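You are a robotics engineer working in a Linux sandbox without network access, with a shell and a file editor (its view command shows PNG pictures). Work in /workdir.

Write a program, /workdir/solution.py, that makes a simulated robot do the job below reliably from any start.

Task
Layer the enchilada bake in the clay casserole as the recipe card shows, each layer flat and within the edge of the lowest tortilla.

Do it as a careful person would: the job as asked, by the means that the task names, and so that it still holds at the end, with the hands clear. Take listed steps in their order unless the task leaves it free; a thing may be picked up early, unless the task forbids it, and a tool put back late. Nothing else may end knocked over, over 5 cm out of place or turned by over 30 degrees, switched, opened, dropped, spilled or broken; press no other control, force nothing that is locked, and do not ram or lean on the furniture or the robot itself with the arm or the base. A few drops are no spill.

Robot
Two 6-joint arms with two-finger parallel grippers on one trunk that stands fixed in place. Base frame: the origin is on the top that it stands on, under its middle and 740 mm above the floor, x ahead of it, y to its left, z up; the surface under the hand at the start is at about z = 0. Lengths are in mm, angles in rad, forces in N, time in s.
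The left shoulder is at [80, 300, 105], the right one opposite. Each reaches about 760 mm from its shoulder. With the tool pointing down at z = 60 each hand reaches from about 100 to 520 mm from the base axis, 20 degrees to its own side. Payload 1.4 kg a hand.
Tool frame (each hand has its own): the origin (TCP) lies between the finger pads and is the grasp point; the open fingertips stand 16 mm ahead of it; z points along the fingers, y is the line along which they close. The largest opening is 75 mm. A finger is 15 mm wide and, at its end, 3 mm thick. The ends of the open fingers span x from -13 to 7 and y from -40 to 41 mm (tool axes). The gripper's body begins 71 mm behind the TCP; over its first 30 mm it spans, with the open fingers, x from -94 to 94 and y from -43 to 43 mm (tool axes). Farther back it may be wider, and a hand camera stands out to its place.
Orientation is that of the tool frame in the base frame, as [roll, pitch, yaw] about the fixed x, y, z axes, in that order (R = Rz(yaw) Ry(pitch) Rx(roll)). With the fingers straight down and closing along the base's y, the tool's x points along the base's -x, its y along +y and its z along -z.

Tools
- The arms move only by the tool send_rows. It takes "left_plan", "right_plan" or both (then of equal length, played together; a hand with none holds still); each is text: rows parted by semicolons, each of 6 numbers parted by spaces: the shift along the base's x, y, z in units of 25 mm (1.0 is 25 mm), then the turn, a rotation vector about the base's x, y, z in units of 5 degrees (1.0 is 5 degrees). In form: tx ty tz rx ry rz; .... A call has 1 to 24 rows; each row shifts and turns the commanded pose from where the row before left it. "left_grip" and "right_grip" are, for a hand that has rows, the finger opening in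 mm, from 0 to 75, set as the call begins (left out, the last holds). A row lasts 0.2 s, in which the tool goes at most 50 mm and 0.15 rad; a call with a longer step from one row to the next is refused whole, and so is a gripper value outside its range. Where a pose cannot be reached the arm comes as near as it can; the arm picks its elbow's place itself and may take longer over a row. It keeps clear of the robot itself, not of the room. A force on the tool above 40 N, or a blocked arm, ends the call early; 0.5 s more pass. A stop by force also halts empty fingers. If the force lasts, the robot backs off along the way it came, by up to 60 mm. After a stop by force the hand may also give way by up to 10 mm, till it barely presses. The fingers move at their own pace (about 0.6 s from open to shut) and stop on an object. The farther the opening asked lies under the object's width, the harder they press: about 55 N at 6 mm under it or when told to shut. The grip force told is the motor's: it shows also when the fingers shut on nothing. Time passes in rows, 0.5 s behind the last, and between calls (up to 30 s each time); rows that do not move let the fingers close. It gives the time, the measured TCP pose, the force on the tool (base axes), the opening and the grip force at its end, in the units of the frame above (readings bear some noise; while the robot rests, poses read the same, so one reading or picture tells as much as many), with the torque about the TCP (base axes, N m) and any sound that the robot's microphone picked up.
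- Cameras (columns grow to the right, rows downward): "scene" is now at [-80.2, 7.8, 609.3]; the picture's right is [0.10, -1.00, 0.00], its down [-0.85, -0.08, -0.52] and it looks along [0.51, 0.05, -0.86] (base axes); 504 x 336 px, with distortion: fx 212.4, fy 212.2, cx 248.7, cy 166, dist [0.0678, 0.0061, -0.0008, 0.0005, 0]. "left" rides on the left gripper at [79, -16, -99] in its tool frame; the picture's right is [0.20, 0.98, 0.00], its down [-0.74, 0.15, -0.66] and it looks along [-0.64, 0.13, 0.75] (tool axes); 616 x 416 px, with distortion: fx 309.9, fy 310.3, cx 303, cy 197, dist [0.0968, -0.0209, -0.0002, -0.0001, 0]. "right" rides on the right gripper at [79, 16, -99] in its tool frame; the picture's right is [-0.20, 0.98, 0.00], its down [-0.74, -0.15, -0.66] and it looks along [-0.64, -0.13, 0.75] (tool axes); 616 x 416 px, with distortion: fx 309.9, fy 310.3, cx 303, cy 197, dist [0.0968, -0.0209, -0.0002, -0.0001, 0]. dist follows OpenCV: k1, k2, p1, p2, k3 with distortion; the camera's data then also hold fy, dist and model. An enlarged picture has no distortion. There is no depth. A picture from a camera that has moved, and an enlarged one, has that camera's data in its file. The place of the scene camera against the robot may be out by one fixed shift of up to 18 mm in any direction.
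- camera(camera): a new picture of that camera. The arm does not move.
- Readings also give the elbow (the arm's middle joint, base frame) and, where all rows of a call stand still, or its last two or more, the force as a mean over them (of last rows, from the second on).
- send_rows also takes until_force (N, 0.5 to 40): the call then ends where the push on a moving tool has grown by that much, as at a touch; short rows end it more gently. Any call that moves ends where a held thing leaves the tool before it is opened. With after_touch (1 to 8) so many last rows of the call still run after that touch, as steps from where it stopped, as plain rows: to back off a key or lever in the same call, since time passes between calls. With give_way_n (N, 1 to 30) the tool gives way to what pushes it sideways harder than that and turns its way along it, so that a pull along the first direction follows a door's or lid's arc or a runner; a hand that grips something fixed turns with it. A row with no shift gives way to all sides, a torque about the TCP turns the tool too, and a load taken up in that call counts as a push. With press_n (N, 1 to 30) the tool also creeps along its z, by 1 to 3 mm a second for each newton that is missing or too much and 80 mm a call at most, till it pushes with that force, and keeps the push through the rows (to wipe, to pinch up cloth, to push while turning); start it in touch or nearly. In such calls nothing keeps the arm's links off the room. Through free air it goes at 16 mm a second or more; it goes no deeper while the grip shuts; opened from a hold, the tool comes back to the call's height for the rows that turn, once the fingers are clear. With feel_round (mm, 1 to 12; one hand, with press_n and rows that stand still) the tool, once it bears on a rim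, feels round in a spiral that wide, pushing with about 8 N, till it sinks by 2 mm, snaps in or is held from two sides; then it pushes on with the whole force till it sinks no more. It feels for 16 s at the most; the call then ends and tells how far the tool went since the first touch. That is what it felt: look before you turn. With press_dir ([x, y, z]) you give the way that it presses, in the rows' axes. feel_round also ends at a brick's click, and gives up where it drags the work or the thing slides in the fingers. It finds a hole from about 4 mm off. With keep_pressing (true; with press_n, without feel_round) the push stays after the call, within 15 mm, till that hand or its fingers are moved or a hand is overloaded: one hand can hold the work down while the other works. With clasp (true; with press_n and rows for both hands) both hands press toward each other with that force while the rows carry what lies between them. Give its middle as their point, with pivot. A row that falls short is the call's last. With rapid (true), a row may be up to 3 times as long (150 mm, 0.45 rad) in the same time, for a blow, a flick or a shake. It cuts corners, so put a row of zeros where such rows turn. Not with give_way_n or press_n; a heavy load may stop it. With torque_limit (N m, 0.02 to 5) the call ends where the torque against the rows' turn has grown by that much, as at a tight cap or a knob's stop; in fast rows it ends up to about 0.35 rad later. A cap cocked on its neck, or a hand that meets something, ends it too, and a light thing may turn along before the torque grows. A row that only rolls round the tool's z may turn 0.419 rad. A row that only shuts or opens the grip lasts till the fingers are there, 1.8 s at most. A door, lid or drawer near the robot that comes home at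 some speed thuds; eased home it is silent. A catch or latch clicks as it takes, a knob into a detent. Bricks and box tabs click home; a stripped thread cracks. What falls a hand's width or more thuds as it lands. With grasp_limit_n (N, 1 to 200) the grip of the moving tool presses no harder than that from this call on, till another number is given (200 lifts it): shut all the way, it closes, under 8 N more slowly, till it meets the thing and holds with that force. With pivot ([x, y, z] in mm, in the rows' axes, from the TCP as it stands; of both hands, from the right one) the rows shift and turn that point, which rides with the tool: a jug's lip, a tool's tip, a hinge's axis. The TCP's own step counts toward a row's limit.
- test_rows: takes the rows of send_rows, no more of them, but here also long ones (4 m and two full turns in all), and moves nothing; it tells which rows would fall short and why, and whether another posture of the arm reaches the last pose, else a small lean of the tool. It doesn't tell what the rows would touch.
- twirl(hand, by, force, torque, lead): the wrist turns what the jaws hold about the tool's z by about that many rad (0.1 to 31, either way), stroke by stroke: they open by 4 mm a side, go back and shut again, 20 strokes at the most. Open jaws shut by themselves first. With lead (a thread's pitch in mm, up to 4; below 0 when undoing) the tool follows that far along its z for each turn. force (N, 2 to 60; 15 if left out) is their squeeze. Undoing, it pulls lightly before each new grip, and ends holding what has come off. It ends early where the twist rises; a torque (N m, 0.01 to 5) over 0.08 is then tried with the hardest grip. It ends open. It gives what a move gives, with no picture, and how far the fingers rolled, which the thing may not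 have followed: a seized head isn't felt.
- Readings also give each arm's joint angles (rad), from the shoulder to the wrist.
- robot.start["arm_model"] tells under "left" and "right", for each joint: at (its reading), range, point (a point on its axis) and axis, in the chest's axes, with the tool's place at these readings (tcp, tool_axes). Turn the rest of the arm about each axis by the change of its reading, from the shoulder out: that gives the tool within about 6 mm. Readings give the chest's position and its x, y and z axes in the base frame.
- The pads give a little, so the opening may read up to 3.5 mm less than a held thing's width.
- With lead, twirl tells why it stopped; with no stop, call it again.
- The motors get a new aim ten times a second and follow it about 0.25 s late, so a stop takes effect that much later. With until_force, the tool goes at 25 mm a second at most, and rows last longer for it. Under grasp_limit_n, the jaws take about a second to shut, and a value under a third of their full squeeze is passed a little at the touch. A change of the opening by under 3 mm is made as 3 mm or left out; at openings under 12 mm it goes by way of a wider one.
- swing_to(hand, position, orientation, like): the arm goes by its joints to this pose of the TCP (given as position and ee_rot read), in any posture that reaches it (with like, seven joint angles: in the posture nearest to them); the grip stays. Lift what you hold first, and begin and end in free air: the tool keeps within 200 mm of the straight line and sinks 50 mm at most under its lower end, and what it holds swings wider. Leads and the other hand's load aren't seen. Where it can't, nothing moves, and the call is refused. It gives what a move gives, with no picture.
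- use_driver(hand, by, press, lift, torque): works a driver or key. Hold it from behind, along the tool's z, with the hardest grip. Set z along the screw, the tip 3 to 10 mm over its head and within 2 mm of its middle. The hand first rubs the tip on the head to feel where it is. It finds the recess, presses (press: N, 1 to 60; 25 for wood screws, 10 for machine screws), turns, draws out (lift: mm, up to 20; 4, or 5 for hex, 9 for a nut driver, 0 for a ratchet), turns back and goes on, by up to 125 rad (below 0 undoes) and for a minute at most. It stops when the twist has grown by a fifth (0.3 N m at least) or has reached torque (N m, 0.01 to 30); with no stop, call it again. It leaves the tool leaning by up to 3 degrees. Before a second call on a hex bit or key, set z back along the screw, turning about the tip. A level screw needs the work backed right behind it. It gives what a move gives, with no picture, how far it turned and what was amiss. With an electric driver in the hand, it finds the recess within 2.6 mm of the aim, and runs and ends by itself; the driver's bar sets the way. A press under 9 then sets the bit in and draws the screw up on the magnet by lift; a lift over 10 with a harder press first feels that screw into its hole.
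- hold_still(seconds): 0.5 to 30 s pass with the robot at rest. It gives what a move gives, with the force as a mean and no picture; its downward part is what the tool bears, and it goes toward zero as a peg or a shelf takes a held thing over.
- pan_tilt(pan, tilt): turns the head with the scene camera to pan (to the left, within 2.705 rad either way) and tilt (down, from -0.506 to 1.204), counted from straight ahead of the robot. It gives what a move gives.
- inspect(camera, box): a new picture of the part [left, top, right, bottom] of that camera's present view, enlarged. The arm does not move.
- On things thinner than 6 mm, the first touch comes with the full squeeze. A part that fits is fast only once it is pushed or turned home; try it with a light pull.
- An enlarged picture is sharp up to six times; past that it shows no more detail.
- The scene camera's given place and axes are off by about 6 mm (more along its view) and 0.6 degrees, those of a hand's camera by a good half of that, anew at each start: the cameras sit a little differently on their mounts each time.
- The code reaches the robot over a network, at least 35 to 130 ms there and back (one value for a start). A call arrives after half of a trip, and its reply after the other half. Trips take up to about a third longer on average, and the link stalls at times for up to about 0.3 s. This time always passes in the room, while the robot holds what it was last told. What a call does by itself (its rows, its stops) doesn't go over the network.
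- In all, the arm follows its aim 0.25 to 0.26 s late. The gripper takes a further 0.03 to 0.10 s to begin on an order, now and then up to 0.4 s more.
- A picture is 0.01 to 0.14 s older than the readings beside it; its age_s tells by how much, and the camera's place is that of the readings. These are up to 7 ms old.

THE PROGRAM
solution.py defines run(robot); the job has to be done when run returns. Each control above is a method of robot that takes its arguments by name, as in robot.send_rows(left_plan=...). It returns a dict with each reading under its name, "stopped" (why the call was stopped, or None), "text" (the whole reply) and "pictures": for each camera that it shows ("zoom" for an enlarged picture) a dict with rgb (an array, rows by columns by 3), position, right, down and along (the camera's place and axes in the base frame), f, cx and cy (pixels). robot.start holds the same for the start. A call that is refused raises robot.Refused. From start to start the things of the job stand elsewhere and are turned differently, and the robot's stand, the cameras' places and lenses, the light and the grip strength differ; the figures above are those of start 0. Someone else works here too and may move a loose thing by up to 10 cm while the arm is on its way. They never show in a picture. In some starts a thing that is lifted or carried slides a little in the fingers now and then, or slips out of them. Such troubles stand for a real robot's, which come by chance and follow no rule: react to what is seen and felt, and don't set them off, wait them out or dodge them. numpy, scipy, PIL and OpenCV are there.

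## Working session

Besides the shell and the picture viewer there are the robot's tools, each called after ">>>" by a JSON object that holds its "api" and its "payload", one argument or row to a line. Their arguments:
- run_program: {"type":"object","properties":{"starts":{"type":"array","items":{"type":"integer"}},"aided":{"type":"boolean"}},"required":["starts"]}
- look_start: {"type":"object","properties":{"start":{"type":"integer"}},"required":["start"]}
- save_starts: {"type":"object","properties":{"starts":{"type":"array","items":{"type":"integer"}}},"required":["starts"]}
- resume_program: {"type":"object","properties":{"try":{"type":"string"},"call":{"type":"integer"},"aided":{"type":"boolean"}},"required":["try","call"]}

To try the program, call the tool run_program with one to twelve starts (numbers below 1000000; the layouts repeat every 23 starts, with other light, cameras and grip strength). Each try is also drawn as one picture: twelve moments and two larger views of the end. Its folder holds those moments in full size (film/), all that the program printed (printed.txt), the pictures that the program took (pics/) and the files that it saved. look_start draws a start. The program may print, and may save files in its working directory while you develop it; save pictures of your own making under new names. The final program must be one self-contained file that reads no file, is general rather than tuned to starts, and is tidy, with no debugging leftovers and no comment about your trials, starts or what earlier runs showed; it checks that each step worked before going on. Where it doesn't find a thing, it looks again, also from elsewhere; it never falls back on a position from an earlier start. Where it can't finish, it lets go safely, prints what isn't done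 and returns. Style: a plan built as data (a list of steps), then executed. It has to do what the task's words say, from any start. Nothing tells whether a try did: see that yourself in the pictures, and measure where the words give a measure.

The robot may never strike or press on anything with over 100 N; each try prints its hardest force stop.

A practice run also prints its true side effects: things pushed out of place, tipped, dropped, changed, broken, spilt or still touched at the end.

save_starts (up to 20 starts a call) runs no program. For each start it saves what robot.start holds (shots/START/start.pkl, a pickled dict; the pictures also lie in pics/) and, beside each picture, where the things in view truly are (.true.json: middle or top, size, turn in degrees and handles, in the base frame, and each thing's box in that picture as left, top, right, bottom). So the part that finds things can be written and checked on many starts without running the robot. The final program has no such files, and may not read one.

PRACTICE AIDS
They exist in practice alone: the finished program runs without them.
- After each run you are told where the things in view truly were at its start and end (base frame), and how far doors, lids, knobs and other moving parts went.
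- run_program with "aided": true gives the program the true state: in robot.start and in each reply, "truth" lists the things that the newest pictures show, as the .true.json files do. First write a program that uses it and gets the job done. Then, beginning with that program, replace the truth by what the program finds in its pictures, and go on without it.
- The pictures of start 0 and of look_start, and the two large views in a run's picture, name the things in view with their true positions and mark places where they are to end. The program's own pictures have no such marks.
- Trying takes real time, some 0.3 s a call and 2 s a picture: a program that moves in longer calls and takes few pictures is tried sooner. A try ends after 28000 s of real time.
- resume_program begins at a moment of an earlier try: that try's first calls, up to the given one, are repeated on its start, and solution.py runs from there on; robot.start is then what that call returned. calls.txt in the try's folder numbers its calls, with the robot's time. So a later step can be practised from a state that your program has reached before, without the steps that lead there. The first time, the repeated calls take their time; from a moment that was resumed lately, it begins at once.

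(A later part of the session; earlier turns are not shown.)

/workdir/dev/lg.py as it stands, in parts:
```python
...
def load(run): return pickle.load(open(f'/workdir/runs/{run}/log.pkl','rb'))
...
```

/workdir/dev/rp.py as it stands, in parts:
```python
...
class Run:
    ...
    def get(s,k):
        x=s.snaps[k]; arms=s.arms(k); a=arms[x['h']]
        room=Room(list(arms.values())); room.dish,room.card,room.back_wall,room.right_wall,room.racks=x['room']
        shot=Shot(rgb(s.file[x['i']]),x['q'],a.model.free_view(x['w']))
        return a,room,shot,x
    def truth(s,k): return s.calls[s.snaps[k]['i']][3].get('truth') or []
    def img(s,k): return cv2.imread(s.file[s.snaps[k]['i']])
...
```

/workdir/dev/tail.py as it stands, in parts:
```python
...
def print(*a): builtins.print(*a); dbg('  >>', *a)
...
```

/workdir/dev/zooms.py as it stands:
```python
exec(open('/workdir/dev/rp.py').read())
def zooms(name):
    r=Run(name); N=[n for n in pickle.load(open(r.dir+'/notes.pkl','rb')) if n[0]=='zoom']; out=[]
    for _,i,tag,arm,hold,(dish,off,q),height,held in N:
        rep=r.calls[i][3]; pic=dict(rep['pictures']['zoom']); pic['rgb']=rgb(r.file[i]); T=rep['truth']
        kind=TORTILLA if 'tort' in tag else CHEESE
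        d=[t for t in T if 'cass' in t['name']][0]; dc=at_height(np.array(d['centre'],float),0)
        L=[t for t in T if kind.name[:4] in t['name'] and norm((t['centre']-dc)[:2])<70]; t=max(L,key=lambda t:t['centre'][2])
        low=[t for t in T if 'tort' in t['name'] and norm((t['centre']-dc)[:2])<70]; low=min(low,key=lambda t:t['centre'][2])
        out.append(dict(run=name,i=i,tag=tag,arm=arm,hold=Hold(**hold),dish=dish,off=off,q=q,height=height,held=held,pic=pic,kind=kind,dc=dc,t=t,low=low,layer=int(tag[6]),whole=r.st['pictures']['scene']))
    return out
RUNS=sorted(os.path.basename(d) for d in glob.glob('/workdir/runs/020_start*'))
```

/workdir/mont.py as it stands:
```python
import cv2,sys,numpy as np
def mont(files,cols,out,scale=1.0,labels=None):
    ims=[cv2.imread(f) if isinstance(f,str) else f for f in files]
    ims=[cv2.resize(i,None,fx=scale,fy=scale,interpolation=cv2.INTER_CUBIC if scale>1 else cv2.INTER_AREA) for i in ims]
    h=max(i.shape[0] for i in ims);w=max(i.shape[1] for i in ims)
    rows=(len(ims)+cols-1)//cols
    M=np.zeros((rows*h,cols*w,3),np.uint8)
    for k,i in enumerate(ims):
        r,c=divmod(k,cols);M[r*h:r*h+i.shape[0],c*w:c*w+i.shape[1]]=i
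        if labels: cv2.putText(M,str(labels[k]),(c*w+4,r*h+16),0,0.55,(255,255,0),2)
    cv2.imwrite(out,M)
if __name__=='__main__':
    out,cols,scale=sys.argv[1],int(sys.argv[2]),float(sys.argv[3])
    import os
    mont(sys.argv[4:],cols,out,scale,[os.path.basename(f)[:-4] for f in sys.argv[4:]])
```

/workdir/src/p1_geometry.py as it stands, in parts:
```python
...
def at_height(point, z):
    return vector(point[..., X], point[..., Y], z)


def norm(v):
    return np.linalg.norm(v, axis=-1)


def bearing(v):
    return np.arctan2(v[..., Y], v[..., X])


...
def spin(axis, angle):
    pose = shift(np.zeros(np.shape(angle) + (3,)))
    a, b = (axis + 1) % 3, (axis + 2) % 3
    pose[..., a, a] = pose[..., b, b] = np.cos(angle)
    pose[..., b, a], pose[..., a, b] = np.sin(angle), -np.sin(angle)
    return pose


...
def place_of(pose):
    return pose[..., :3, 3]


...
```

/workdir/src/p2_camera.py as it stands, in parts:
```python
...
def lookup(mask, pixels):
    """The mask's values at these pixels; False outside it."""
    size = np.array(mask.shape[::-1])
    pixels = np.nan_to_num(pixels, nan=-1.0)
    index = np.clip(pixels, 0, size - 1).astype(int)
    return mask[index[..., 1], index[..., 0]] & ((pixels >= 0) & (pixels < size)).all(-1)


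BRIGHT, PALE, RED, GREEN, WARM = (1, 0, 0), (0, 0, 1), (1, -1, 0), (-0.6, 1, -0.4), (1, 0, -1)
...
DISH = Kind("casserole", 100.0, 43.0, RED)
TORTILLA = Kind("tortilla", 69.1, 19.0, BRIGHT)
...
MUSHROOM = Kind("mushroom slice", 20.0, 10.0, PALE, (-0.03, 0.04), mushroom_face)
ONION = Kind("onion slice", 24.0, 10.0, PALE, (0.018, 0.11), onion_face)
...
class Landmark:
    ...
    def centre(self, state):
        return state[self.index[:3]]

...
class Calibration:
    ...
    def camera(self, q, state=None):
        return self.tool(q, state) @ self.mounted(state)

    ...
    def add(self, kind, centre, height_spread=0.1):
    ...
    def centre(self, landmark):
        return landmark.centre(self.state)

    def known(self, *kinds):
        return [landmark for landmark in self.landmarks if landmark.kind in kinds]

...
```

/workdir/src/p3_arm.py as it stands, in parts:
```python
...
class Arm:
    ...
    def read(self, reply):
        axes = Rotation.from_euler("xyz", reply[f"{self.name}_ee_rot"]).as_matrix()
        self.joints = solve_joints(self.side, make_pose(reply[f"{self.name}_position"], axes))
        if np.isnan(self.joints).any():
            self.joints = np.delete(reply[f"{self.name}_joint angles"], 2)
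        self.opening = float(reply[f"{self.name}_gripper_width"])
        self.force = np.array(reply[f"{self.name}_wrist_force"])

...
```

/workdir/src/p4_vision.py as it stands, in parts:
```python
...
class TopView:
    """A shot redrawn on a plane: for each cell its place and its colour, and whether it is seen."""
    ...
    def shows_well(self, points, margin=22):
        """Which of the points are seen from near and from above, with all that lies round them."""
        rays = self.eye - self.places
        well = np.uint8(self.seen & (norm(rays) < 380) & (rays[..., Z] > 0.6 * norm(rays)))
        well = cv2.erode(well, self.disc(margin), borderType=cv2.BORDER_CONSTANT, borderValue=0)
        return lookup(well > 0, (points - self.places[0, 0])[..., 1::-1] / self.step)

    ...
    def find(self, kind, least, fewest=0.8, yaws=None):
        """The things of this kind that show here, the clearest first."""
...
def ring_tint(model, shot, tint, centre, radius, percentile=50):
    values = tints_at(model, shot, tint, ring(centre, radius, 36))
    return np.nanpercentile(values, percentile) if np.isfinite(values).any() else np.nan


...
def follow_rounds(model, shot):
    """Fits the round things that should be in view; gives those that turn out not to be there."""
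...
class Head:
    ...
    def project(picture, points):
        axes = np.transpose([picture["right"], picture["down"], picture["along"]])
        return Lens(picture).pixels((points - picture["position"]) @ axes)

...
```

View /workdir/tmp/z1.png

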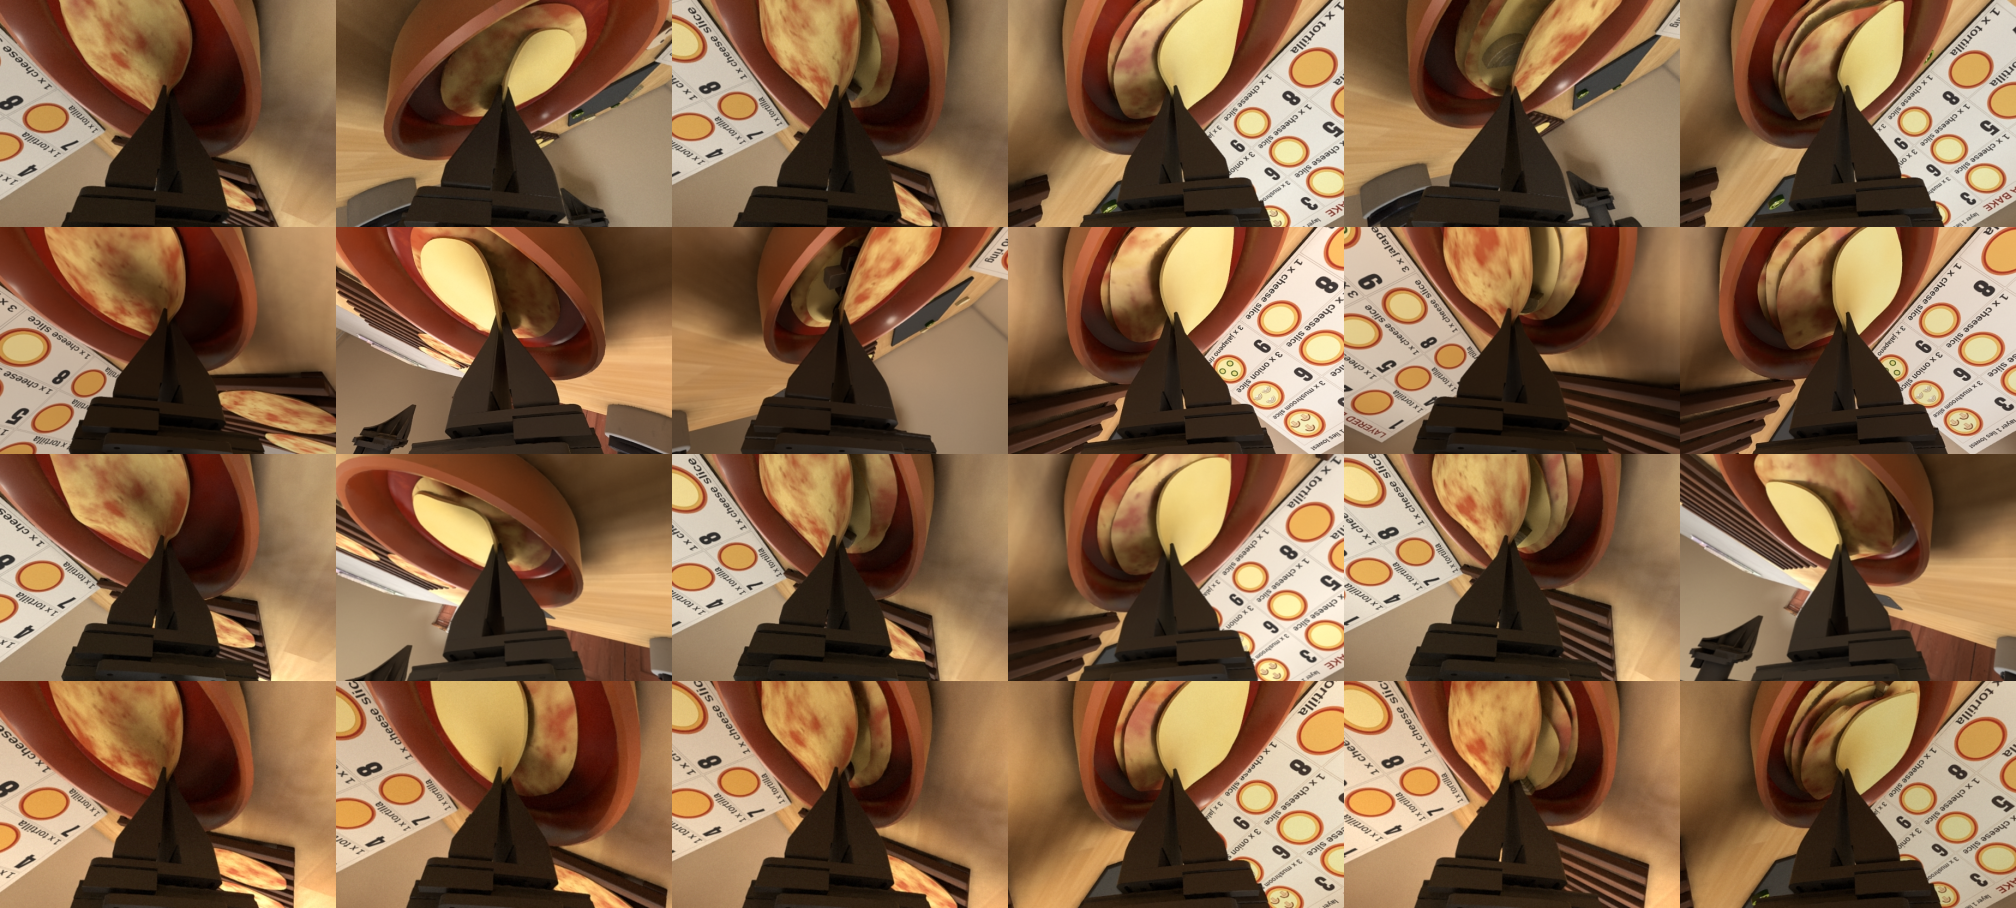

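```bash
cd /workdir && cat > dev/mid.py <<'EOF'
exec(open('/workdir/dev/zooms.py').read())
import copy
def mids(name):
    r=Run(name); Z_=zooms(name); out=[]; seen=set()
    for z in Z_:
        if not z['held'] or z['layer'] in seen: continue
        seen.add(z['layer'])
        k=max(k for k,x in enumerate(r.snaps) if x['i']<z['i'])
        a,room,shot,x=r.get(k); assert x['fn'][0]=='lay_sheet'
        follow_rounds(a.model,shot)
        D=a.model.known(DISH)[0]
        z=dict(z); z.pop('pic'); z.pop('whole')
        z.update(model=a.model,shot=shot,dishm=a.model.centre(D),support=D.support,stack=at_height(a.model.centre(D)+z['off'],z['height']),tip=a.tip)
        R=spin(Z,z['hold'].heading)[:3,:3]
        z['R']=R; z['e']=(z['t']['centre']-z['dc']-z['off'])@R
        fin=[y for y in Z_ if y['layer']==z['layer'] and not y['held']]
        z['final']=(fin[0]['t']['centre']-z['dc']-z['off'])@R if fin else None
        z['nudges']=sum(y['layer']==z['layer'] and y['held'] for y in Z_)-1
        out.append(z)
    return out
EOF
cat > tmp/z4.py <<'EOF'
exec(open('/workdir/dev/mid.py').read())
M=[z for n in RUNS for z in mids(n)]
pickle.dump(M,open('tmp/mid020.pkl','wb'))
for L in (1,2,4,5,7,8):
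    print('layer',L,'h',[z['height'] for z in M if z['layer']==L][0])
    for z in M:
        if z['layer']==L and z['kind'] is TORTILLA:
            oc=(np.array(z['t']['own_corners'])-z['dc']-z['off'])@z['R']; oc=oc[np.argsort(-oc[:,0])]
            print(' ',z['run'][9:],z['arm'][0],'roll',int(np.sign(z['hold'].roll)),'p',round(np.degrees(z['hold'].pitch)),'off',z['hold'].offset[:2],'e',z['e'],'fin',z['final'][:2],z['nudges'],'derr',((z['dishm']-z['dc'])@z['R'])[:2],' '.join('(%d %d %d)'%tuple(c) for c in oc))
EOF
python3 tmp/z4.py
```

```text
layer 1 h 7.0
  11 l roll -1 p 66 off [-48.2  -3.2] e [10.5 -1.5 12. ] fin [ 6.1 -2. ] 0 derr [ 0.5 -1. ] (73 -12 8) (20 66 8) (-2 -69 8) (-42 9 38)
  14 l roll -1 p 74 off [-49.1  -2.1] e [ 4.9  2.2 12. ] fin [-2.2  2.1] 0 derr [-2.1 -0.9] (67 28 8) (29 -62 8) (-22 64 11) (-46 -22 35)
  15 l roll -1 p 70 off [-49.    5.3] e [ 7.2 -0.1 14. ] fin [2.2 0.3] 0 derr [0.1 0.3] (55 -15 7) (22 66 9) (-8 -67 9) (-43 14 38)
  16 l roll -1 p 70 off [-50.   -0.1] e [10.  -3.6 12. ] fin [ 0.5 -0.9] 1 derr [ 2.1 -0.4] (75 15 8) (27 -70 8) (-10 61 9) (-43 -22 36)
  20 l roll -1 p 70 off [-48.5  -2.3] e [ 8. -3. 12.] fin [ 3.3 -1.4] 1 derr [1.8 1.3] (73 -14 8) (17 64 8) (-5 -71 9) (-40 8 41)
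  21 l roll -1 p 74 off [-48.2 -11. ] e [ 8.4 -1.2 12. ] fin [-0.6  0.8] 0 derr [1.4 0.1] (68 31 8) (38 -63 8) (-24 59 13) (-39 -30 35)
  22 l roll -1 p 66 off [-46.6   1.1] e [10.4 -2.3 13. ] fin [ 1.8 -2.4] 0 derr [ 1.6 -0.7] (75 19 8) (29 -68 8) (-12 61 12) (-41 -23 39)
  25 l roll -1 p 66 off [-49.1   4. ] e [ 6.8 -2.5 13. ] fin [2.2 0.4] 1 derr [ 1.8 -0.7] (70 17 8) (24 -69 8) (-13 63 11) (-44 -20 37)
  26 r roll -1 p 70 off [-48.9   3.9] e [ 1.  -0.3 11. ] fin [ 4.1 -0.3] 0 derr [4.2 8. ] (48 47 8) (47 -49 8) (-43 -47 22) (-45 48 20)
  30 l roll -1 p 70 off [-46.8  -4.2] e [ 9.5 -7.9 12. ] fin [5.8 0.6] 2 derr [-0.4 -0.4] (75 -19 8) (19 60 8) (-5 -75 9) (-39 3 41)
  31 l roll -1 p 70 off [-49.8   0.3] e [ 9.9 -1.7 11. ] fin [ 2.1 -0.8] 0 derr [3.7 1.4] (74 19 8) (29 -68 8) (-11 63 10) (-43 -22 34)
  9 l roll -1 p 66 off [-47.2   4.3] e [13.9 -2.7 11. ] fin [ 8.3 -1.6] 1 derr [1.7 1.4] (78 -19 8) (28 63 8) (-4 -69 9) (-39 13 37)
layer 2 h 9.0
layer 4 h 21.0
  11 l roll -1 p 58 off [-48.2  -0.6] e [12.1 -2.4 23. ] fin [ 4.3 -1.5] 0 derr [ 0.1 -0.8] (77 19 14) (30 -68 12) (-8 61 23) (-43 -23 47)
  14 l roll 1 p 58 off [-49.6  -2.1] e [ 9.   5.2 23. ] fin [-2.3 -1.3] 2 derr [-2.6 -0.9] (73 -8 11) (21 71 11) (-7 -60 22) (-48 19 50)
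  15 l roll -1 p 58 off [-49.7  -1.3] e [10.3  0.1 23. ] fin [1.7 0.5] 0 derr [-0.6 -0.1] (74 21 15) (30 -65 13) (-12 62 21) (-45 -22 48)
  16 l roll -1 p 58 off [-48.9  -0.8] e [11.9 -1.1 23. ] fin [ 6.1 -0.9] 0 derr [ 2.2 -0.1] (76 -13 8) (23 63 15) (-3 -68 17) (-44 11 52)
  20 l roll -1 p 58 off [-49.   -0.1] e [10.3 -0.4 23. ] fin [3.4 0.9] 0 derr [2.1 1.4] (74 22 11) (30 -65 11) (-12 62 22) (-44 -22 49)
  21 l roll -1 p 58 off [-49.3   1.6] e [ 9.8 -3.8 23. ] fin [ 2.4 -0.5] 1 derr [1.5 0.3] (74 -17 8) (23 62 19) (-6 -70 19) (-46 10 52)
  22 l roll -1 p 58 off [-49.4   8.7] e [12.  -0.7 23. ] fin [ 2.6 -1.5] 0 derr [ 1.6 -0.7] (75 -16 8) (27 64 16) (-6 -67 21) (-43 16 51)
  25 l roll -1 p 58 off [-50.6   7.5] e [12.  5. 23.] fin [ 4.7 -0.3] 2 derr [ 1.1 -1.2] (76 -2 8) (18 71 13) (1 -64 21) (-45 12 51)
  26 l roll 1 p 54 off [-46.9   6. ] e [ 9.7  3.4 23. ] fin [2.4 0.6] 2 derr [-0.6  3. ] (75 22 13) (26 -63 13) (-8 68 19) (-45 -12 50)
  30 l roll -1 p 58 off [-47.1  -1.8] e [12.8 -1.1 23. ] fin [ 5.  -0.6] 0 derr [ 0.2 -0.3] (76 23 15) (34 -65 10) (-13 61 23) (-41 -25 50)
  31 l roll -1 p 58 off [-49.7   4.8] e [11.1 -1.3 23. ] fin [ 3.3 -1.7] 0 derr [3.7 1.4] (74 -19 8) (29 63 19) (-8 -67 21) (-45 15 50)
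  9 l roll -1 p 58 off [-48.5  -1.1] e [ 9.  -2.2 24. ] fin [-1.8 -2.3] 0 derr [0.7 0.7] (74 17 14) (24 -68 11) (-9 62 26) (-47 -21 49)
layer 5 h 23.0
layer 7 h 35.0
  11 l roll 1 p 58 off [-50.7  -2.1] e [13.4 -6.2 33. ] fin [ 5.1 -1. ] 2 derr [ 0.1 -0.7] (68 31 26) (45 -60 11) (-24 50 40) (-40 -45 48)
  14 l roll -1 p 58 off [-47.5  11. ] e [ 8.7  3.3 37. ] fin [ 1.  -0.4] 1 derr [-2.1 -1.6] (55 52 29) (52 -44 15) (-35 51 51) (-37 -44 52)
  15 l roll -1 p 58 off [-48.7   3.6] e [15.  -1.6 35. ] fin [ 5.6 -1.8] 0 derr [-0.6  0. ] (70 38 32) (48 -54 11) (-22 53 48) (-38 -41 49)
  16 l roll -1 p 58 off [-39.6  -4.2] e [10.4 -8.8 37. ] fin [2.4 1.6] 2 derr [2.2 0. ] (65 28 28) (39 -62 9) (-24 48 53) (-41 -45 58)
  20 l roll -1 p 58 off [-49.5   2.7] e [ 9.  -7.4 36. ] fin [ 0.9 -0.8] 2 derr [1.8 1.2] (68 26 32) (37 -63 15) (-24 50 44) (-44 -42 56)
  21 l roll 1 p 58 off [-51.8   1.8] e [ 7.6 -9.1 36. ] fin [-0.1  1.3] 2 derr [1.4 0.2] (61 33 31) (44 -60 10) (-31 43 51) (-42 -51 49)
  22 l roll 1 p 58 off [-48.6   7.2] e [10.6  4.5 37. ] fin [-1.  -1.8] 2 derr [ 1.4 -0.6] (56 -37 12) (53 56 27) (-31 -48 49) (-36 47 55)
  25 l roll 1 p 58 off [-51.    0.5] e [  8.6 -15.9  36. ] fin [-0.2  4.8] 2 derr [ 0.9 -1.2] (66 21 34) (40 -69 10) (-26 40 46) (-45 -53 51)
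  26 r roll -1 p 58 off [-46.8  -7.2] e [14.   1.3 34. ] fin [4.6 0.6] 0 derr [-8.6  6.9] (61 -38 9) (56 53 32) (-28 -53 43) (-35 43 52)
  30 l roll -1 p 58 off [-48.4   0.6] e [14.3 -4.9 36. ] fin [4.4 0.2] 1 derr [-0.1 -0.6] (65 37 24) (53 -55 15) (-27 48 47) (-36 -47 50)
  31 l roll -1 p 58 off [-44.6  -4. ] e [ 15.  -11.2  33. ] fin [6.9 0.3] 2 derr [3.4 0.7] (72 22 20) (41 -68 10) (-17 47 46) (-38 -45 52)
  9 l roll -1 p 58 off [-48.9  -2.6] e [12.2 -8.5 36. ] fin [3.4 2.5] 2 derr [0.5 0.5] (65 32 23) (46 -62 15) (-25 47 49) (-38 -48 53)
layer 8 h 37.0
```

```bash
cd /workdir && cat > tmp/z5.py <<'EOF'
exec(open('/workdir/dev/mid.py').read())
M=pickle.load(open('tmp/mid020.pkl','rb'))
for L in (2,4,5,7,8):
    print('layer',L)
    for z in M:
        if z['layer']==L:
            r=Run(z['run']); T=r.calls[z['i']][3]['truth']
            # pillars: toppings seen in the dish at last check
            pil=[]
            for k,x in enumerate(r.snaps):
                if x['i']<z['i'] and x['fn'][1:2]==['check_toppings']:
                    pil=[(np.array(t['centre'])-z['dc']-z['off'])@z['R'] for t in r.truth(k) if any(n in t['name'] for n in ('mush' if L<7 else 'onio',)) and norm((np.array(t['centre'])-z['dc'])[:2])<80]
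            ang=np.degrees(np.angle(np.sum([np.exp(3j*bearing(p)) for p in pil]))/3) if pil else 0
            print(' ',z['run'][9:],z['arm'][0],'roll',int(np.sign(z['hold'].roll)),'hd',round(np.degrees(z['hold'].heading)),'pillar',round(ang),'off %.0f'%z['hold'].offset[1],'e',z['e'][:2],'fin',z['final'][:2],'derr',((z['dishm']-z['dc'])@z['R'])[:2])
EOF
python3 tmp/z5.py
```

```text
layer 2
  11 l roll 1 hd -34 pillar 0 off 12 e [ 7.6 -2.9] fin [ 0.7 -1.5] derr [-0.1 -1.2]
  14 r roll -1 hd 52 pillar 0 off -2 e [ 4.3 -2.2] fin [-8.5 -2.1] derr [-4.1  2. ]
  15 r roll -1 hd 58 pillar 0 off -9 e [11.3 -2. ] fin [ 1.  -2.6] derr [-5.2  0.3]
  16 l roll -1 hd -29 pillar 0 off 15 e [11.9 -1.1] fin [ 4.7 -0.5] derr [ 1.9 -0.5]
  20 r roll -1 hd 59 pillar 0 off -1 e [ 9.4 -0.5] fin [-1.2 -2.2] derr [-0.5 -2.1]
  21 r roll 1 hd 149 pillar 0 off 5 e [9.3 0.7] fin [-0.1  0.9] derr [2.9 6.5]
  22 r roll -1 hd 61 pillar 0 off -4 e [9.6 1.7] fin [ 1.2 -1.8] derr [-2.2 -0.1]
  25 r roll -1 hd 60 pillar 0 off 10 e [ 7.2 -2.4] fin [-4.8 -3.6] derr [-5.9  0.6]
  26 r roll -1 hd 10 pillar 0 off -4 e [ 8.6 -1.3] fin [ 0.4 -1.8] derr [ 3.  10.7]
  30 r roll 1 hd 62 pillar 0 off 0 e [8.4 0.2] fin [ 2.2 -0.8] derr [-1.3 -2.3]
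  31 r roll -1 hd 49 pillar 0 off 3 e [12.1  3.6] fin [ 3.2 -1.4] derr [ 0.8 -0.5]
  9 r roll -1 hd 3 pillar 0 off 2 e [10.2 -1.4] fin [ 4.1 -3.1] derr [-1.5 -3.4]
layer 4
  11 l roll -1 hd -34 pillar 0 off -1 e [12.1 -2.4] fin [ 4.3 -1.5] derr [ 0.1 -0.8]
  14 l roll 1 hd -30 pillar 0 off -2 e [9.  5.2] fin [-2.3 -1.3] derr [-2.6 -0.9]
  15 l roll -1 hd -33 pillar 0 off -1 e [10.3  0.1] fin [1.7 0.5] derr [-0.6 -0.1]
  16 l roll -1 hd -29 pillar 0 off -1 e [11.9 -1.1] fin [ 6.1 -0.9] derr [ 2.2 -0.1]
  20 l roll -1 hd -34 pillar 0 off -0 e [10.3 -0.4] fin [3.4 0.9] derr [2.1 1.4]
  21 l roll -1 hd -37 pillar 0 off 2 e [ 9.8 -3.8] fin [ 2.4 -0.5] derr [1.5 0.3]
  22 l roll -1 hd -37 pillar 0 off 9 e [12.  -0.7] fin [ 2.6 -1.5] derr [ 1.6 -0.7]
  25 l roll -1 hd -36 pillar 0 off 8 e [12.  5.] fin [ 4.7 -0.3] derr [ 1.1 -1.2]
  26 l roll 1 hd -61 pillar 0 off 6 e [9.7 3.4] fin [2.4 0.6] derr [-0.6  3. ]
  30 l roll -1 hd -36 pillar 0 off -2 e [12.8 -1.1] fin [ 5.  -0.6] derr [ 0.2 -0.3]
  31 l roll -1 hd -43 pillar 0 off 5 e [11.1 -1.3] fin [ 3.3 -1.7] derr [3.7 1.4]
  9 l roll -1 hd -34 pillar 0 off -1 e [ 9.  -2.2] fin [-1.8 -2.3] derr [0.7 0.7]
layer 5
  11 r roll 1 hd 58 pillar 0 off 4 e [12.6 -2.5] fin [ 6.5 -0.4] derr [ 1.8 -4.6]
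  14 r roll 1 hd 52 pillar 0 off 5 e [8.8 0.1] fin [-1.2 -0.1] derr [-2.8  1.1]
  15 r roll 1 hd 58 pillar 0 off 4 e [ 8.  -0.5] fin [ 0.8 -0.3] derr [-3.9  0.6]
  16 r roll 1 hd 56 pillar 0 off -4 e [ 5.2 -3.6] fin [-0.4  1.1] derr [-3.8  3.1]
  20 r roll 1 hd 59 pillar 0 off -2 e [7.9 2. ] fin [-0.2  1.9] derr [-0.4 -1.9]
  21 r roll 1 hd 61 pillar 0 off -3 e [12.7 -6.3] fin [ 2.7 -0.4] derr [-6.2  2.8]
  22 r roll 1 hd 61 pillar 0 off 5 e [7.2 3.8] fin [0.6 1.3] derr [-1.1 -2.1]
  25 r roll 1 hd 60 pillar 0 off 6 e [10.3 -1.7] fin [ 2.6 -0.4] derr [-5.1  1.2]
  26 r roll 1 hd 50 pillar 0 off -4 e [10.5 -1.3] fin [ 3.3 -2. ] derr [8.9 6.5]
  30 r roll 1 hd 63 pillar 0 off 6 e [6.1 4.7] fin [-1.9  0.5] derr [-0.8 -1.6]
  31 r roll 1 hd 49 pillar 0 off 2 e [ 8.9 -1.8] fin [ 1.8 -1.3] derr [ 1.3 -1.3]
  9 r roll -1 hd 59 pillar 0 off -7 e [4.6 0.2] fin [-2.9 -0.8] derr [-2.3 -0.5]
layer 7
  11 l roll 1 hd -34 pillar 0 off -2 e [13.4 -6.2] fin [ 5.1 -1. ] derr [ 0.1 -0.7]
  14 l roll -1 hd -46 pillar 0 off 11 e [8.7 3.3] fin [ 1.  -0.4] derr [-2.1 -1.6]
  15 l roll -1 hd -33 pillar 0 off 4 e [15.  -1.6] fin [ 5.6 -1.8] derr [-0.6  0. ]
  16 l roll -1 hd -29 pillar 0 off -4 e [10.4 -8.8] fin [2.4 1.6] derr [2.2 0. ]
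  20 l roll -1 hd -34 pillar 0 off 3 e [ 9.  -7.4] fin [ 0.9 -0.8] derr [1.8 1.2]
  21 l roll 1 hd -37 pillar 0 off 2 e [ 7.6 -9.1] fin [-0.1  1.3] derr [1.4 0.2]
  22 l roll 1 hd -37 pillar 0 off 7 e [10.6  4.5] fin [-1.  -1.8] derr [ 1.4 -0.6]
  25 l roll 1 hd -36 pillar 0 off 0 e [  8.6 -15.9] fin [-0.2  4.8] derr [ 0.9 -1.2]
  26 r roll -1 hd -62 pillar 0 off -7 e [14.   1.3] fin [4.6 0.6] derr [-8.6  6.9]
  30 l roll -1 hd -36 pillar 0 off 1 e [14.3 -4.9] fin [4.4 0.2] derr [-0.1 -0.6]
  31 l roll -1 hd -43 pillar 0 off -4 e [ 15.  -11.2] fin [6.9 0.3] derr [3.4 0.7]
  9 l roll -1 hd -35 pillar 0 off -3 e [12.2 -8.5] fin [3.4 2.5] derr [0.5 0.5]
layer 8
  11 r roll 1 hd 58 pillar 0 off 11 e [18.9 -3.3] fin [ 9.8 -1.9] derr [ 1.7 -4.4]
  14 r roll 1 hd 52 pillar 0 off 7 e [11.3  3.4] fin [ 2.3 -1.2] derr [-2.5  0.9]
  15 r roll -1 hd 58 pillar 0 off -6 e [9.2 5. ] fin [-0.1 -0.9] derr [-4.1  1.1]
  16 r roll 1 hd 56 pillar 0 off 13 e [ 8.5 -1.3] fin [ 2.9 -0.3] derr [-3.7  3. ]
  20 r roll -1 hd 59 pillar 0 off 2 e [11.   8.5] fin [3.1 0.3] derr [-0.4 -1.8]
  21 r roll -1 hd 61 pillar 0 off 1 e [10.1  4.8] fin [ 1.4 -2.3] derr [-6.4  3.1]
  22 r roll -1 hd 61 pillar 0 off -4 e [9.  4.8] fin [-0.5 -2.8] derr [-0.9 -2.2]
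  25 r roll -1 hd 60 pillar 0 off 14 e [10.3 -1.8] fin [ 2.7 -2.7] derr [-5.   1.7]
  26 r roll -1 hd -70 pillar 0 off -11 e [ 7.2 -2.9] fin [-2.8  1.8] derr [-9.5  5.4]
  30 r roll -1 hd 63 pillar 0 off -2 e [12.   2.1] fin [ 5.3 -0.3] derr [-0.9 -1.5]
  9 r roll 1 hd 59 pillar 0 off 8 e [10.1 -1.1] fin [ 4.3 -1.1] derr [-2.1 -0.6]
```

```bash
cd /workdir && for s in 11 14 15 16 20 21 22 25 26 30 31 9; do echo -n "$s: "; grep -A1 -E "== check layer 6" runs/020_start$s/dbg.txt | grep RESULT | sed 's/.*h [0-9.]* //' | cut -c1-150; done; grep -E "== check layer 6" -A3 runs/020_start11/dbg.txt | cut -c1-200; python3 - <<'EOF'
exec(open('/workdir/dev/rp.py').read())
r=Run('020_start11'); print([x['fn'] for x in r.snaps if 'check layer 6' in x['step']])
EOF
```

```text
11: [-14,-33,31] tilt 0 [37,-2,31] tilt 0 [-12,26,31] tilt 0
14: [36,3,31] tilt 0 [-21,-20,31] tilt 0 [-10,38,31] tilt 0
15: [-14,-26,31] tilt 0 [37,0,31] tilt 0 [-11,34,31] tilt 1
16: [-12,36,30] tilt 0 [34,1,31] tilt 0 [-22,-27,31] tilt 0
20: [-11,-28,31] tilt 1 [35,-1,31] tilt 0 [-12,27,31] tilt 0
21: [36,1,31] tilt 0 [-16,30,31] tilt 0 [-15,-24,31] tilt 1
22: [-16,28,31] tilt 0 [36,-3,31] tilt 0 [-13,-30,31] tilt 0
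25: [-13,27,31] tilt 0 [39,-1,31] tilt 0 [-14,-29,31] tilt 0
26: [-26,-12,31] tilt 0 [8,37,31] tilt 1 [29,-16,31] tilt 1
30: [40,-4,30] tilt 0 [-9,-31,31] tilt 0 [-13,26,31] tilt 1
31: [-9,33,31] tilt 0 [-19,-24,31] tilt 0 [38,-2,31] tilt 0
9: [-13,-35,31] tilt 1 [37,-5,30] tilt 0 [-13,26,31] tilt 0
== check layer 6 t 626 cpu 60
   RESULT dish [5,-1] off [3.3,-4.4] h 35.0 [-14,-33,31] tilt 0 [37,-2,31] tilt 0 [-12,26,31] tilt 0
== layer 7, tortilla 1 of 1 t 632 cpu 61
   slats 14 gap -6.850000000000001 racks [-78.0, -77.0] to[-1,0]
[['view', 'find_dish', 'check_toppings', 'attempt', 'attempt']]
```

```bash
cd /workdir && grep -A22 -E "== layer 6, onion slice 3" runs/020_start31/dbg.txt | cut -c1-220; python3 - <<'EOF'
exec(open('/workdir/dev/rp.py').read())
r=Run('020_start31')
for k,x in enumerate(r.snaps):
    T=[(t['name'][:5],t['centre']) for t in r.truth(k) if 'onion' in t['name'] and norm((np.array(t['centre'])-x['room'][0])[:2])>100]
    M=[np.round(x['state'][ix[:3]]).tolist() for nm,ix,*_ in x['marks'] if 'onion' in nm]
    if 'layer 6' in x['step'] and (T or 'take_topping' in x['fn']) : print(k,x['h'][0],x['step'][9:24],x['fn'][1],[[round(v) for v in t[1]] for t in T],M)
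print(r.snaps[-1]['room'][0],place_of(r.snaps[-1]['room'][1]),r.snaps[-1]['room'][2:4], len(r.snaps))
EOF
```

```text
== layer 6, onion slice 3 of 3 t 498 cpu 49
  >> layer 6, onion slice 3 of 3: the onion slice is not where it was
   grip 14 -> 14.1 tip [469.4,239.4,75.7] hd -12 p 63 F [-3,-1,1] 0.2
  >> layer 6, onion slice 3 of 3: no onion slice is to be seen
   grip 14 -> 14.1 tip [194.0,80.5,116.6] hd -160 p 73 F [2,-2,0] 0.0
  >> layer 6, onion slice 3 of 3: no onion slice is to be seen
   grip 14 -> 14.1 tip [466.3,457.2,124.2] hd -15 p 63 F [-4,-3,-2] 0.0
   card 0.68
   pinch right [564,-304,17] on[0,0,1] tilt [-26,5] turn 154 hd 10 p 76 r 0 off [1.0,0.8,-3.3] w 44 clear [36]
   grip 0 -> 22.1 tip [563.7,-302.5,13.8] hd 9 p 76 F [2,1,2] 4.4
   !! 586 stopped in row 4 (right hand): the held thing left the tool; the commanded pose is now the measured one []
  >> layer 6, onion slice 3 of 3: stopped in row 4 (right hand): the held thing left the tool; the commanded pose is now the measured one
   grip 14 -> 14.1 tip [558.0,-302.8,52.3] hd 11 p 76 F [-4,1,-2] 0.1
   card 0.64
   pinch right [561,-303,15] on[-4,-2,-1] tilt [-20,5] turn 171 hd 15 p 76 r 0 off [0.1,0.5,-5.2] w 41 clear [39]
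   grip 0 -> 21.4 tip [562.0,-302.2,7.3] hd 16 p 76 F [1,-1,2] 8.2
   held [3.4,0.5,-3.1] 21.4
   grip 33 -> 33.3 tip [380.3,26.6,42.2] hd 48 p 56 F [0,-1,2] 0.1
== check layer 6 t 1125 cpu 147
   RESULT dish [1,0] off [1.8,-1.5] h 35.0 [-9,33,31] tilt 0 [-19,-24,31] tilt 0 [38,-2,31] tilt 0
== layer 7, tortilla 1 of 1 t 1130 cpu 147
   slats -4 gap -5.350000000000001 racks [-94.0, -94.0] to[-1,-3]
   edge left [271,273,19] hd 355 p 69 r -90 off [-46.8,-6.0,-3.2] w 40 spare 5.0Traceback (most recent call last):
  File "<stdin>", line 4, in <module>
TypeError: unsupported operand type(s) for -: 'float' and 'NoneType'
```

```bash
cd /workdir && python3 - <<'EOF'
exec(open('/workdir/dev/rp.py').read())
r=Run('020_start31')
for k,x in enumerate(r.snaps):
    if x['room'][0] is None: continue
    T=[t['centre'] for t in r.truth(k) if 'onion' in t['name'] and norm((np.array(t['centre'])-x['room'][0])[:2])>100]
    M=[np.round(x['state'][ix[:3]]).astype(int).tolist() for nm,ix,*_ in x['marks'] if 'onion' in nm]
    if ('layer 6' in x['step'] or 'layer 3' in x['step']) and (T or 'take_topping' in x['fn'][:2]) : print(k,x['h'][0],x['step'][6:26],x['fn'][1],[[round(v) for v in t] for t in T],M)
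print(r.snaps[-1]['room'][0],place_of(r.snaps[-1]['room'][1]),r.snaps[-1]['room'][2:4], len(r.snaps))
EOF
```

```text
32 r 3, mushroom slice 1  search [[635, -268, 5], [417, -419, 13], [564, -304, 11]] []
33 r 3, mushroom slice 1  take_topping [[635, -268, 5], [417, -419, 13], [564, -304, 11]] [[629, -271, 10]]
34 r 3, mushroom slice 1  add_topping [[635, -268, 5], [417, -419, 13], [564, -304, 11]] [[630, -270, 10]]
35 r 3, mushroom slice 1  add_topping [[635, -268, 5], [417, -419, 13], [564, -304, 11]] [[630, -270, 10]]
36 r 3, mushroom slice 1  add_topping [[635, -268, 5], [417, -419, 13], [564, -304, 11]] [[630, -270, 10]]
37 r 3, mushroom slice 2  search [[635, -268, 5], [417, -419, 13], [564, -304, 11]] [[630, -270, 10]]
38 r 3, mushroom slice 2  search [[635, -268, 5], [417, -419, 13], [564, -304, 11]] [[629, -273, 10], [417, -416, 18]]
39 r 3, mushroom slice 2  take_topping [[635, -268, 5], [417, -419, 13], [564, -304, 11]] [[629, -274, 10], [416, -416, 18]]
40 r 3, mushroom slice 2  add_topping [[635, -268, 5], [417, -419, 13], [564, -304, 11]] [[629, -274, 10], [416, -416, 18]]
41 r 3, mushroom slice 2  add_topping [[635, -268, 5], [417, -419, 13], [564, -304, 11]] [[629, -274, 10], [416, -416, 18]]
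42 r 3, mushroom slice 2  add_topping [[635, -268, 5], [417, -419, 13], [564, -304, 11]] [[629, -274, 10], [416, -416, 18]]
43 r 3, mushroom slice 3  search [[635, -268, 5], [417, -419, 13], [564, -304, 11]] [[629, -274, 10], [416, -416, 18]]
44 r 3, mushroom slice 3  search [[635, -268, 5], [417, -419, 13], [564, -304, 11]] [[630, -273, 10], [415, -417, 18]]
45 r 3, mushroom slice 3  search [[635, -268, 5], [417, -419, 13], [564, -304, 11]] [[632, -270, 10], [415, -417, 18]]
46 r 3, mushroom slice 3  search [[635, -268, 5], [417, -419, 13], [564, -304, 11]] [[633, -270, 9], [415, -417, 18]]
47 r 3, mushroom slice 3  search [[635, -268, 5], [417, -419, 13], [564, -304, 11]] [[633, -270, 9], [415, -417, 18]]
48 r 3, mushroom slice 3  search [[635, -268, 5], [417, -419, 13], [564, -304, 11]] [[633, -270, 9], [415, -417, 18]]
49 r 3, mushroom slice 3  take_topping [[635, -268, 5], [417, -419, 13], [564, -304, 11]] [[633, -270, 9], [415, -417, 18]]
50 r 3, mushroom slice 3  add_topping [[635, -268, 5], [417, -419, 13], [564, -304, 11]] [[633, -270, 9], [415, -417, 18]]
51 r 3, mushroom slice 3  add_topping [[635, -268, 5], [417, -419, 13], [564, -304, 11]] [[633, -270, 9], [415, -417, 18]]
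52 r 3, mushroom slice 3  add_topping [[635, -268, 5], [417, -419, 13], [564, -304, 11]] [[633, -270, 9], [415, -417, 18]]
53 r layer 3 find_dish [[635, -268, 5], [417, -419, 13], [564, -304, 11]] [[633, -270, 9], [415, -417, 18]]
68 r 6, onion slice 1 of  take_topping [[635, -268, 5], [417, -419, 13], [564, -304, 11]] [[633, -269, 9], [415, -417, 17]]
69 r 6, onion slice 1 of  add_topping [[635, -268, 5], [417, -419, 13], [564, -304, 11]] [[633, -270, 9], [415, -417, 18]]
70 r 6, onion slice 1 of  add_topping [[635, -268, 5], [564, -304, 11]] [[633, -269, 9]]
71 r 6, onion slice 1 of  add_topping [[635, -268, 5], [564, -304, 11]] [[633, -270, 9]]
72 r 6, onion slice 2 of  take_topping [[635, -268, 5], [564, -304, 11]] [[633, -270, 9]]
73 r 6, onion slice 2 of  add_topping [[635, -268, 5], [564, -304, 11]] [[633, -270, 9]]
74 r 6, onion slice 2 of  add_topping [[564, -304, 11]] []
75 r 6, onion slice 2 of  add_topping [[564, -304, 11]] []
76 r 6, onion slice 3 of  search [[564, -304, 11]] []
77 r 6, onion slice 3 of  search [[564, -304, 11]] []
78 r 6, onion slice 3 of  search [[564, -304, 11]] []
79 r 6, onion slice 3 of  search [[564, -304, 11]] []
80 r 6, onion slice 3 of  search [[564, -304, 11]] []
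81 r 6, onion slice 3 of  search [[564, -304, 11]] []
82 l 6, onion slice 3 of  search [[564, -304, 11]] []
83 r 6, onion slice 3 of  search [[564, -304, 11]] []
84 r 6, onion slice 3 of  search [[564, -304, 11]] []
85 r 6, onion slice 3 of  search [[564, -304, 11]] []
86 r 6, onion slice 3 of  search [[564, -304, 11]] []
87 r 6, onion slice 3 of  search [[564, -304, 11]] []
88 r 6, onion slice 3 of  search [[564, -304, 11]] []
89 l 6, onion slice 3 of  search [[564, -304, 11]] []
90 r 6, onion slice 3 of  search [[564, -304, 11]] []
91 r 6, onion slice 3 of  search [[564, -304, 11]] []
92 r 6, onion slice 3 of  search [[564, -304, 11]] []
93 l 6, onion slice 3 of  search [[564, -304, 11]] []
94 l 6, onion slice 3 of  search [[564, -304, 11]] []
95 l 6, onion slice 3 of  take_topping [[564, -304, 11]] [[445, 215, 10]]
96 l 6, onion slice 3 of  search [[564, -304, 11]] []
97 l 6, onion slice 3 of  search [[564, -304, 11]] []
98 l 6, onion slice 3 of  search [[564, -304, 11]] []
99 l 6, onion slice 3 of  search [[564, -304, 11]] []
100 l 6, onion slice 3 of  search [[564, -304, 11]] []
101 l 6, onion slice 3 of  search [[564, -304, 11]] []
102 l 6, onion slice 3 of  search [[564, -304, 11]] []
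103 l 6, onion slice 3 of  search [[564, -304, 11]] []
104 l 6, onion slice 3 of  search [[564, -304, 11]] []
105 l 6, onion slice 3 of  search [[564, -304, 11]] []
106 l 6, onion slice 3 of  search [[564, -304, 11]] []
107 l 6, onion slice 3 of  search [[564, -304, 11]] []
108 l 6, onion slice 3 of  search [[564, -304, 11]] []
109 l 6, onion slice 3 of  search [[564, -304, 11]] []
110 l 6, onion slice 3 of  search [[564, -304, 11]] []
111 r 6, onion slice 3 of  search [[564, -304, 11]] []
112 r 6, onion slice 3 of  search [[564, -304, 11]] []
113 r 6, onion slice 3 of  search [[564, -304, 11]] []
114 l 6, onion slice 3 of  search [[564, -304, 11]] []
115 r 6, onion slice 3 of  search [[564, -304, 11]] []
116 r 6, onion slice 3 of  search [[564, -304, 11]] []
117 r 6, onion slice 3 of  search [[564, -304, 11]] []
118 l 6, onion slice 3 of  search [[564, -304, 11]] []
119 l 6, onion slice 3 of  search [[564, -304, 11]] []
120 l 6, onion slice 3 of  search [[564, -304, 11]] []
121 r 6, onion slice 3 of  search [[564, -304, 11]] []
122 r 6, onion slice 3 of  search [[564, -304, 11]] []
123 l 6, onion slice 3 of  search [[564, -304, 11]] []
124 r 6, onion slice 3 of  search [[564, -304, 11]] []
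125 l 6, onion slice 3 of  search [[564, -304, 11]] []
126 l 6, onion slice 3 of  search [[564, -304, 11]] []
127 l 6, onion slice 3 of  search [[564, -304, 11]] []
128 l 6, onion slice 3 of  search [[564, -304, 11]] []
129 r 6, onion slice 3 of  search [[564, -304, 11]] []
130 l 6, onion slice 3 of  search [[564, -304, 11]] []
131 r 6, onion slice 3 of  search [[564, -304, 11]] []
132 r 6, onion slice 3 of  search [[564, -304, 11]] []
133 l 6, onion slice 3 of  search [[564, -304, 11]] []
134 r 6, onion slice 3 of  search [[564, -304, 11]] []
135 l 6, onion slice 3 of  search [[564, -304, 11]] []
136 l 6, onion slice 3 of  search [[564, -304, 11]] []
137 r 6, onion slice 3 of  search [[564, -304, 11]] []
138 l 6, onion slice 3 of  search [[564, -304, 11]] []
139 l 6, onion slice 3 of  search [[564, -304, 11]] []
140 r 6, onion slice 3 of  search [[564, -304, 11]] []
141 l 6, onion slice 3 of  search [[564, -304, 11]] []
142 r 6, onion slice 3 of  search [[564, -304, 11]] []
143 l 6, onion slice 3 of  search [[564, -304, 11]] []
144 r 6, onion slice 3 of  search [[564, -304, 11]] []
145 r 6, onion slice 3 of  take_topping [[564, -304, 11]] [[563, -302, 17]]
146 r 6, onion slice 3 of  add_topping [[564, -304, 11]] [[564, -304, 17]]
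147 r 6, onion slice 3 of  search [[565, -301, 11]] []
148 r 6, onion slice 3 of  search [[565, -301, 11]] []
149 r 6, onion slice 3 of  search [[565, -301, 11]] []
150 r 6, onion slice 3 of  search [[565, -301, 11]] []
151 r 6, onion slice 3 of  search [[565, -301, 11]] []
152 r 6, onion slice 3 of  take_topping [[565, -301, 11]] [[559, -304, 16]]
153 r 6, onion slice 3 of  add_topping [[565, -301, 11]] [[561, -303, 15]]
[346.   29.2  42.7] [546.  26.   0.] (np.float64(731.0), np.float64(-563.0)) 166
```

```bash
cd /workdir && cat > tmp/s31.py <<'EOF'
exec(open('/workdir/dev/rp.py').read())
r=Run('020_start31'); P=np.array([564,-304,16.]); ims=[];lab=[]
for k in [32,33,37,38,43,44,45,46,47,48,72,76,77,78,79,80,81,83,84,85,86,87,88,90,91,92,144,145,147,148,149,150,151]:
    a,room,shot,x=r.get(k); m=a.model; cam=m.camera(shot.joints); px=m.project(cam,P[None])
    if not lookup(shot.free,px)[0]: continue
    ray=place_of(cam)-P
    view=TopView(m,shot,at_height(P,14),60,1.5,0.3); S=[s for s in view.find(ONION,0.15) if norm((s.centre-P)[:2])<22]
    S2=[s for s in view.find(MUSHROOM,0.15) if norm((s.centre-P)[:2])<22]
    if S:
        s=S[0]; print(k,'el %d d %d'%(np.degrees(np.arcsin(ray[2]/norm(ray))),norm(ray)),'score %.2f'%s.score,'mush %.2f'%(S2[0].score if S2 else 0),'green %.3f'%(ring_tint(m,shot,GREEN,s.centre,7)-shot.plain_green),'stand %.2f'%(ring_tint(m,shot,PALE,s.centre,7,60)-ring_tint(m,shot,PALE,s.centre,32,80)),'well',view.shows_well(P))
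    else: print(k,'none')
    u,v=px[0].astype(int); im=cv2.copyMakeBorder(r.img(k),60,60,60,60,cv2.BORDER_CONSTANT)[v:v+120,u:u+120]; ims.append(im); lab.append(k)
mont(ims,8,'tmp/z1.png',1.6,lab)
EOF
python3 tmp/s31.py
```

```text
32 el 54 d 263 score 0.42 mush 0.21 green 0.062 stand 0.13 well True
43 el 37 d 353 score 0.31 mush 0.26 green 0.071 stand 0.29 well False
45 el 51 d 277 score 0.32 mush 0.31 green 0.068 stand 0.14 well True
72 el 61 d 207 score 0.41 mush 0.22 green 0.067 stand 0.27 well True
77 none
84 el 41 d 299 score 0.30 mush 0.26 green 0.063 stand 0.19 well False
144 el 72 d 227 score 0.50 mush 0.23 green 0.065 stand 0.22 well False
145 el 75 d 186 score 0.49 mush 0.21 green 0.059 stand 0.29 well True
147 el 56 d 251 score 0.43 mush 0.20 green 0.065 stand -0.03 well True
148 el 66 d 226 score 0.33 mush 0.25 green 0.066 stand -0.06 well False
151 el 57 d 232 score 0.43 mush 0.24 green 0.063 stand 0.23 well True
```

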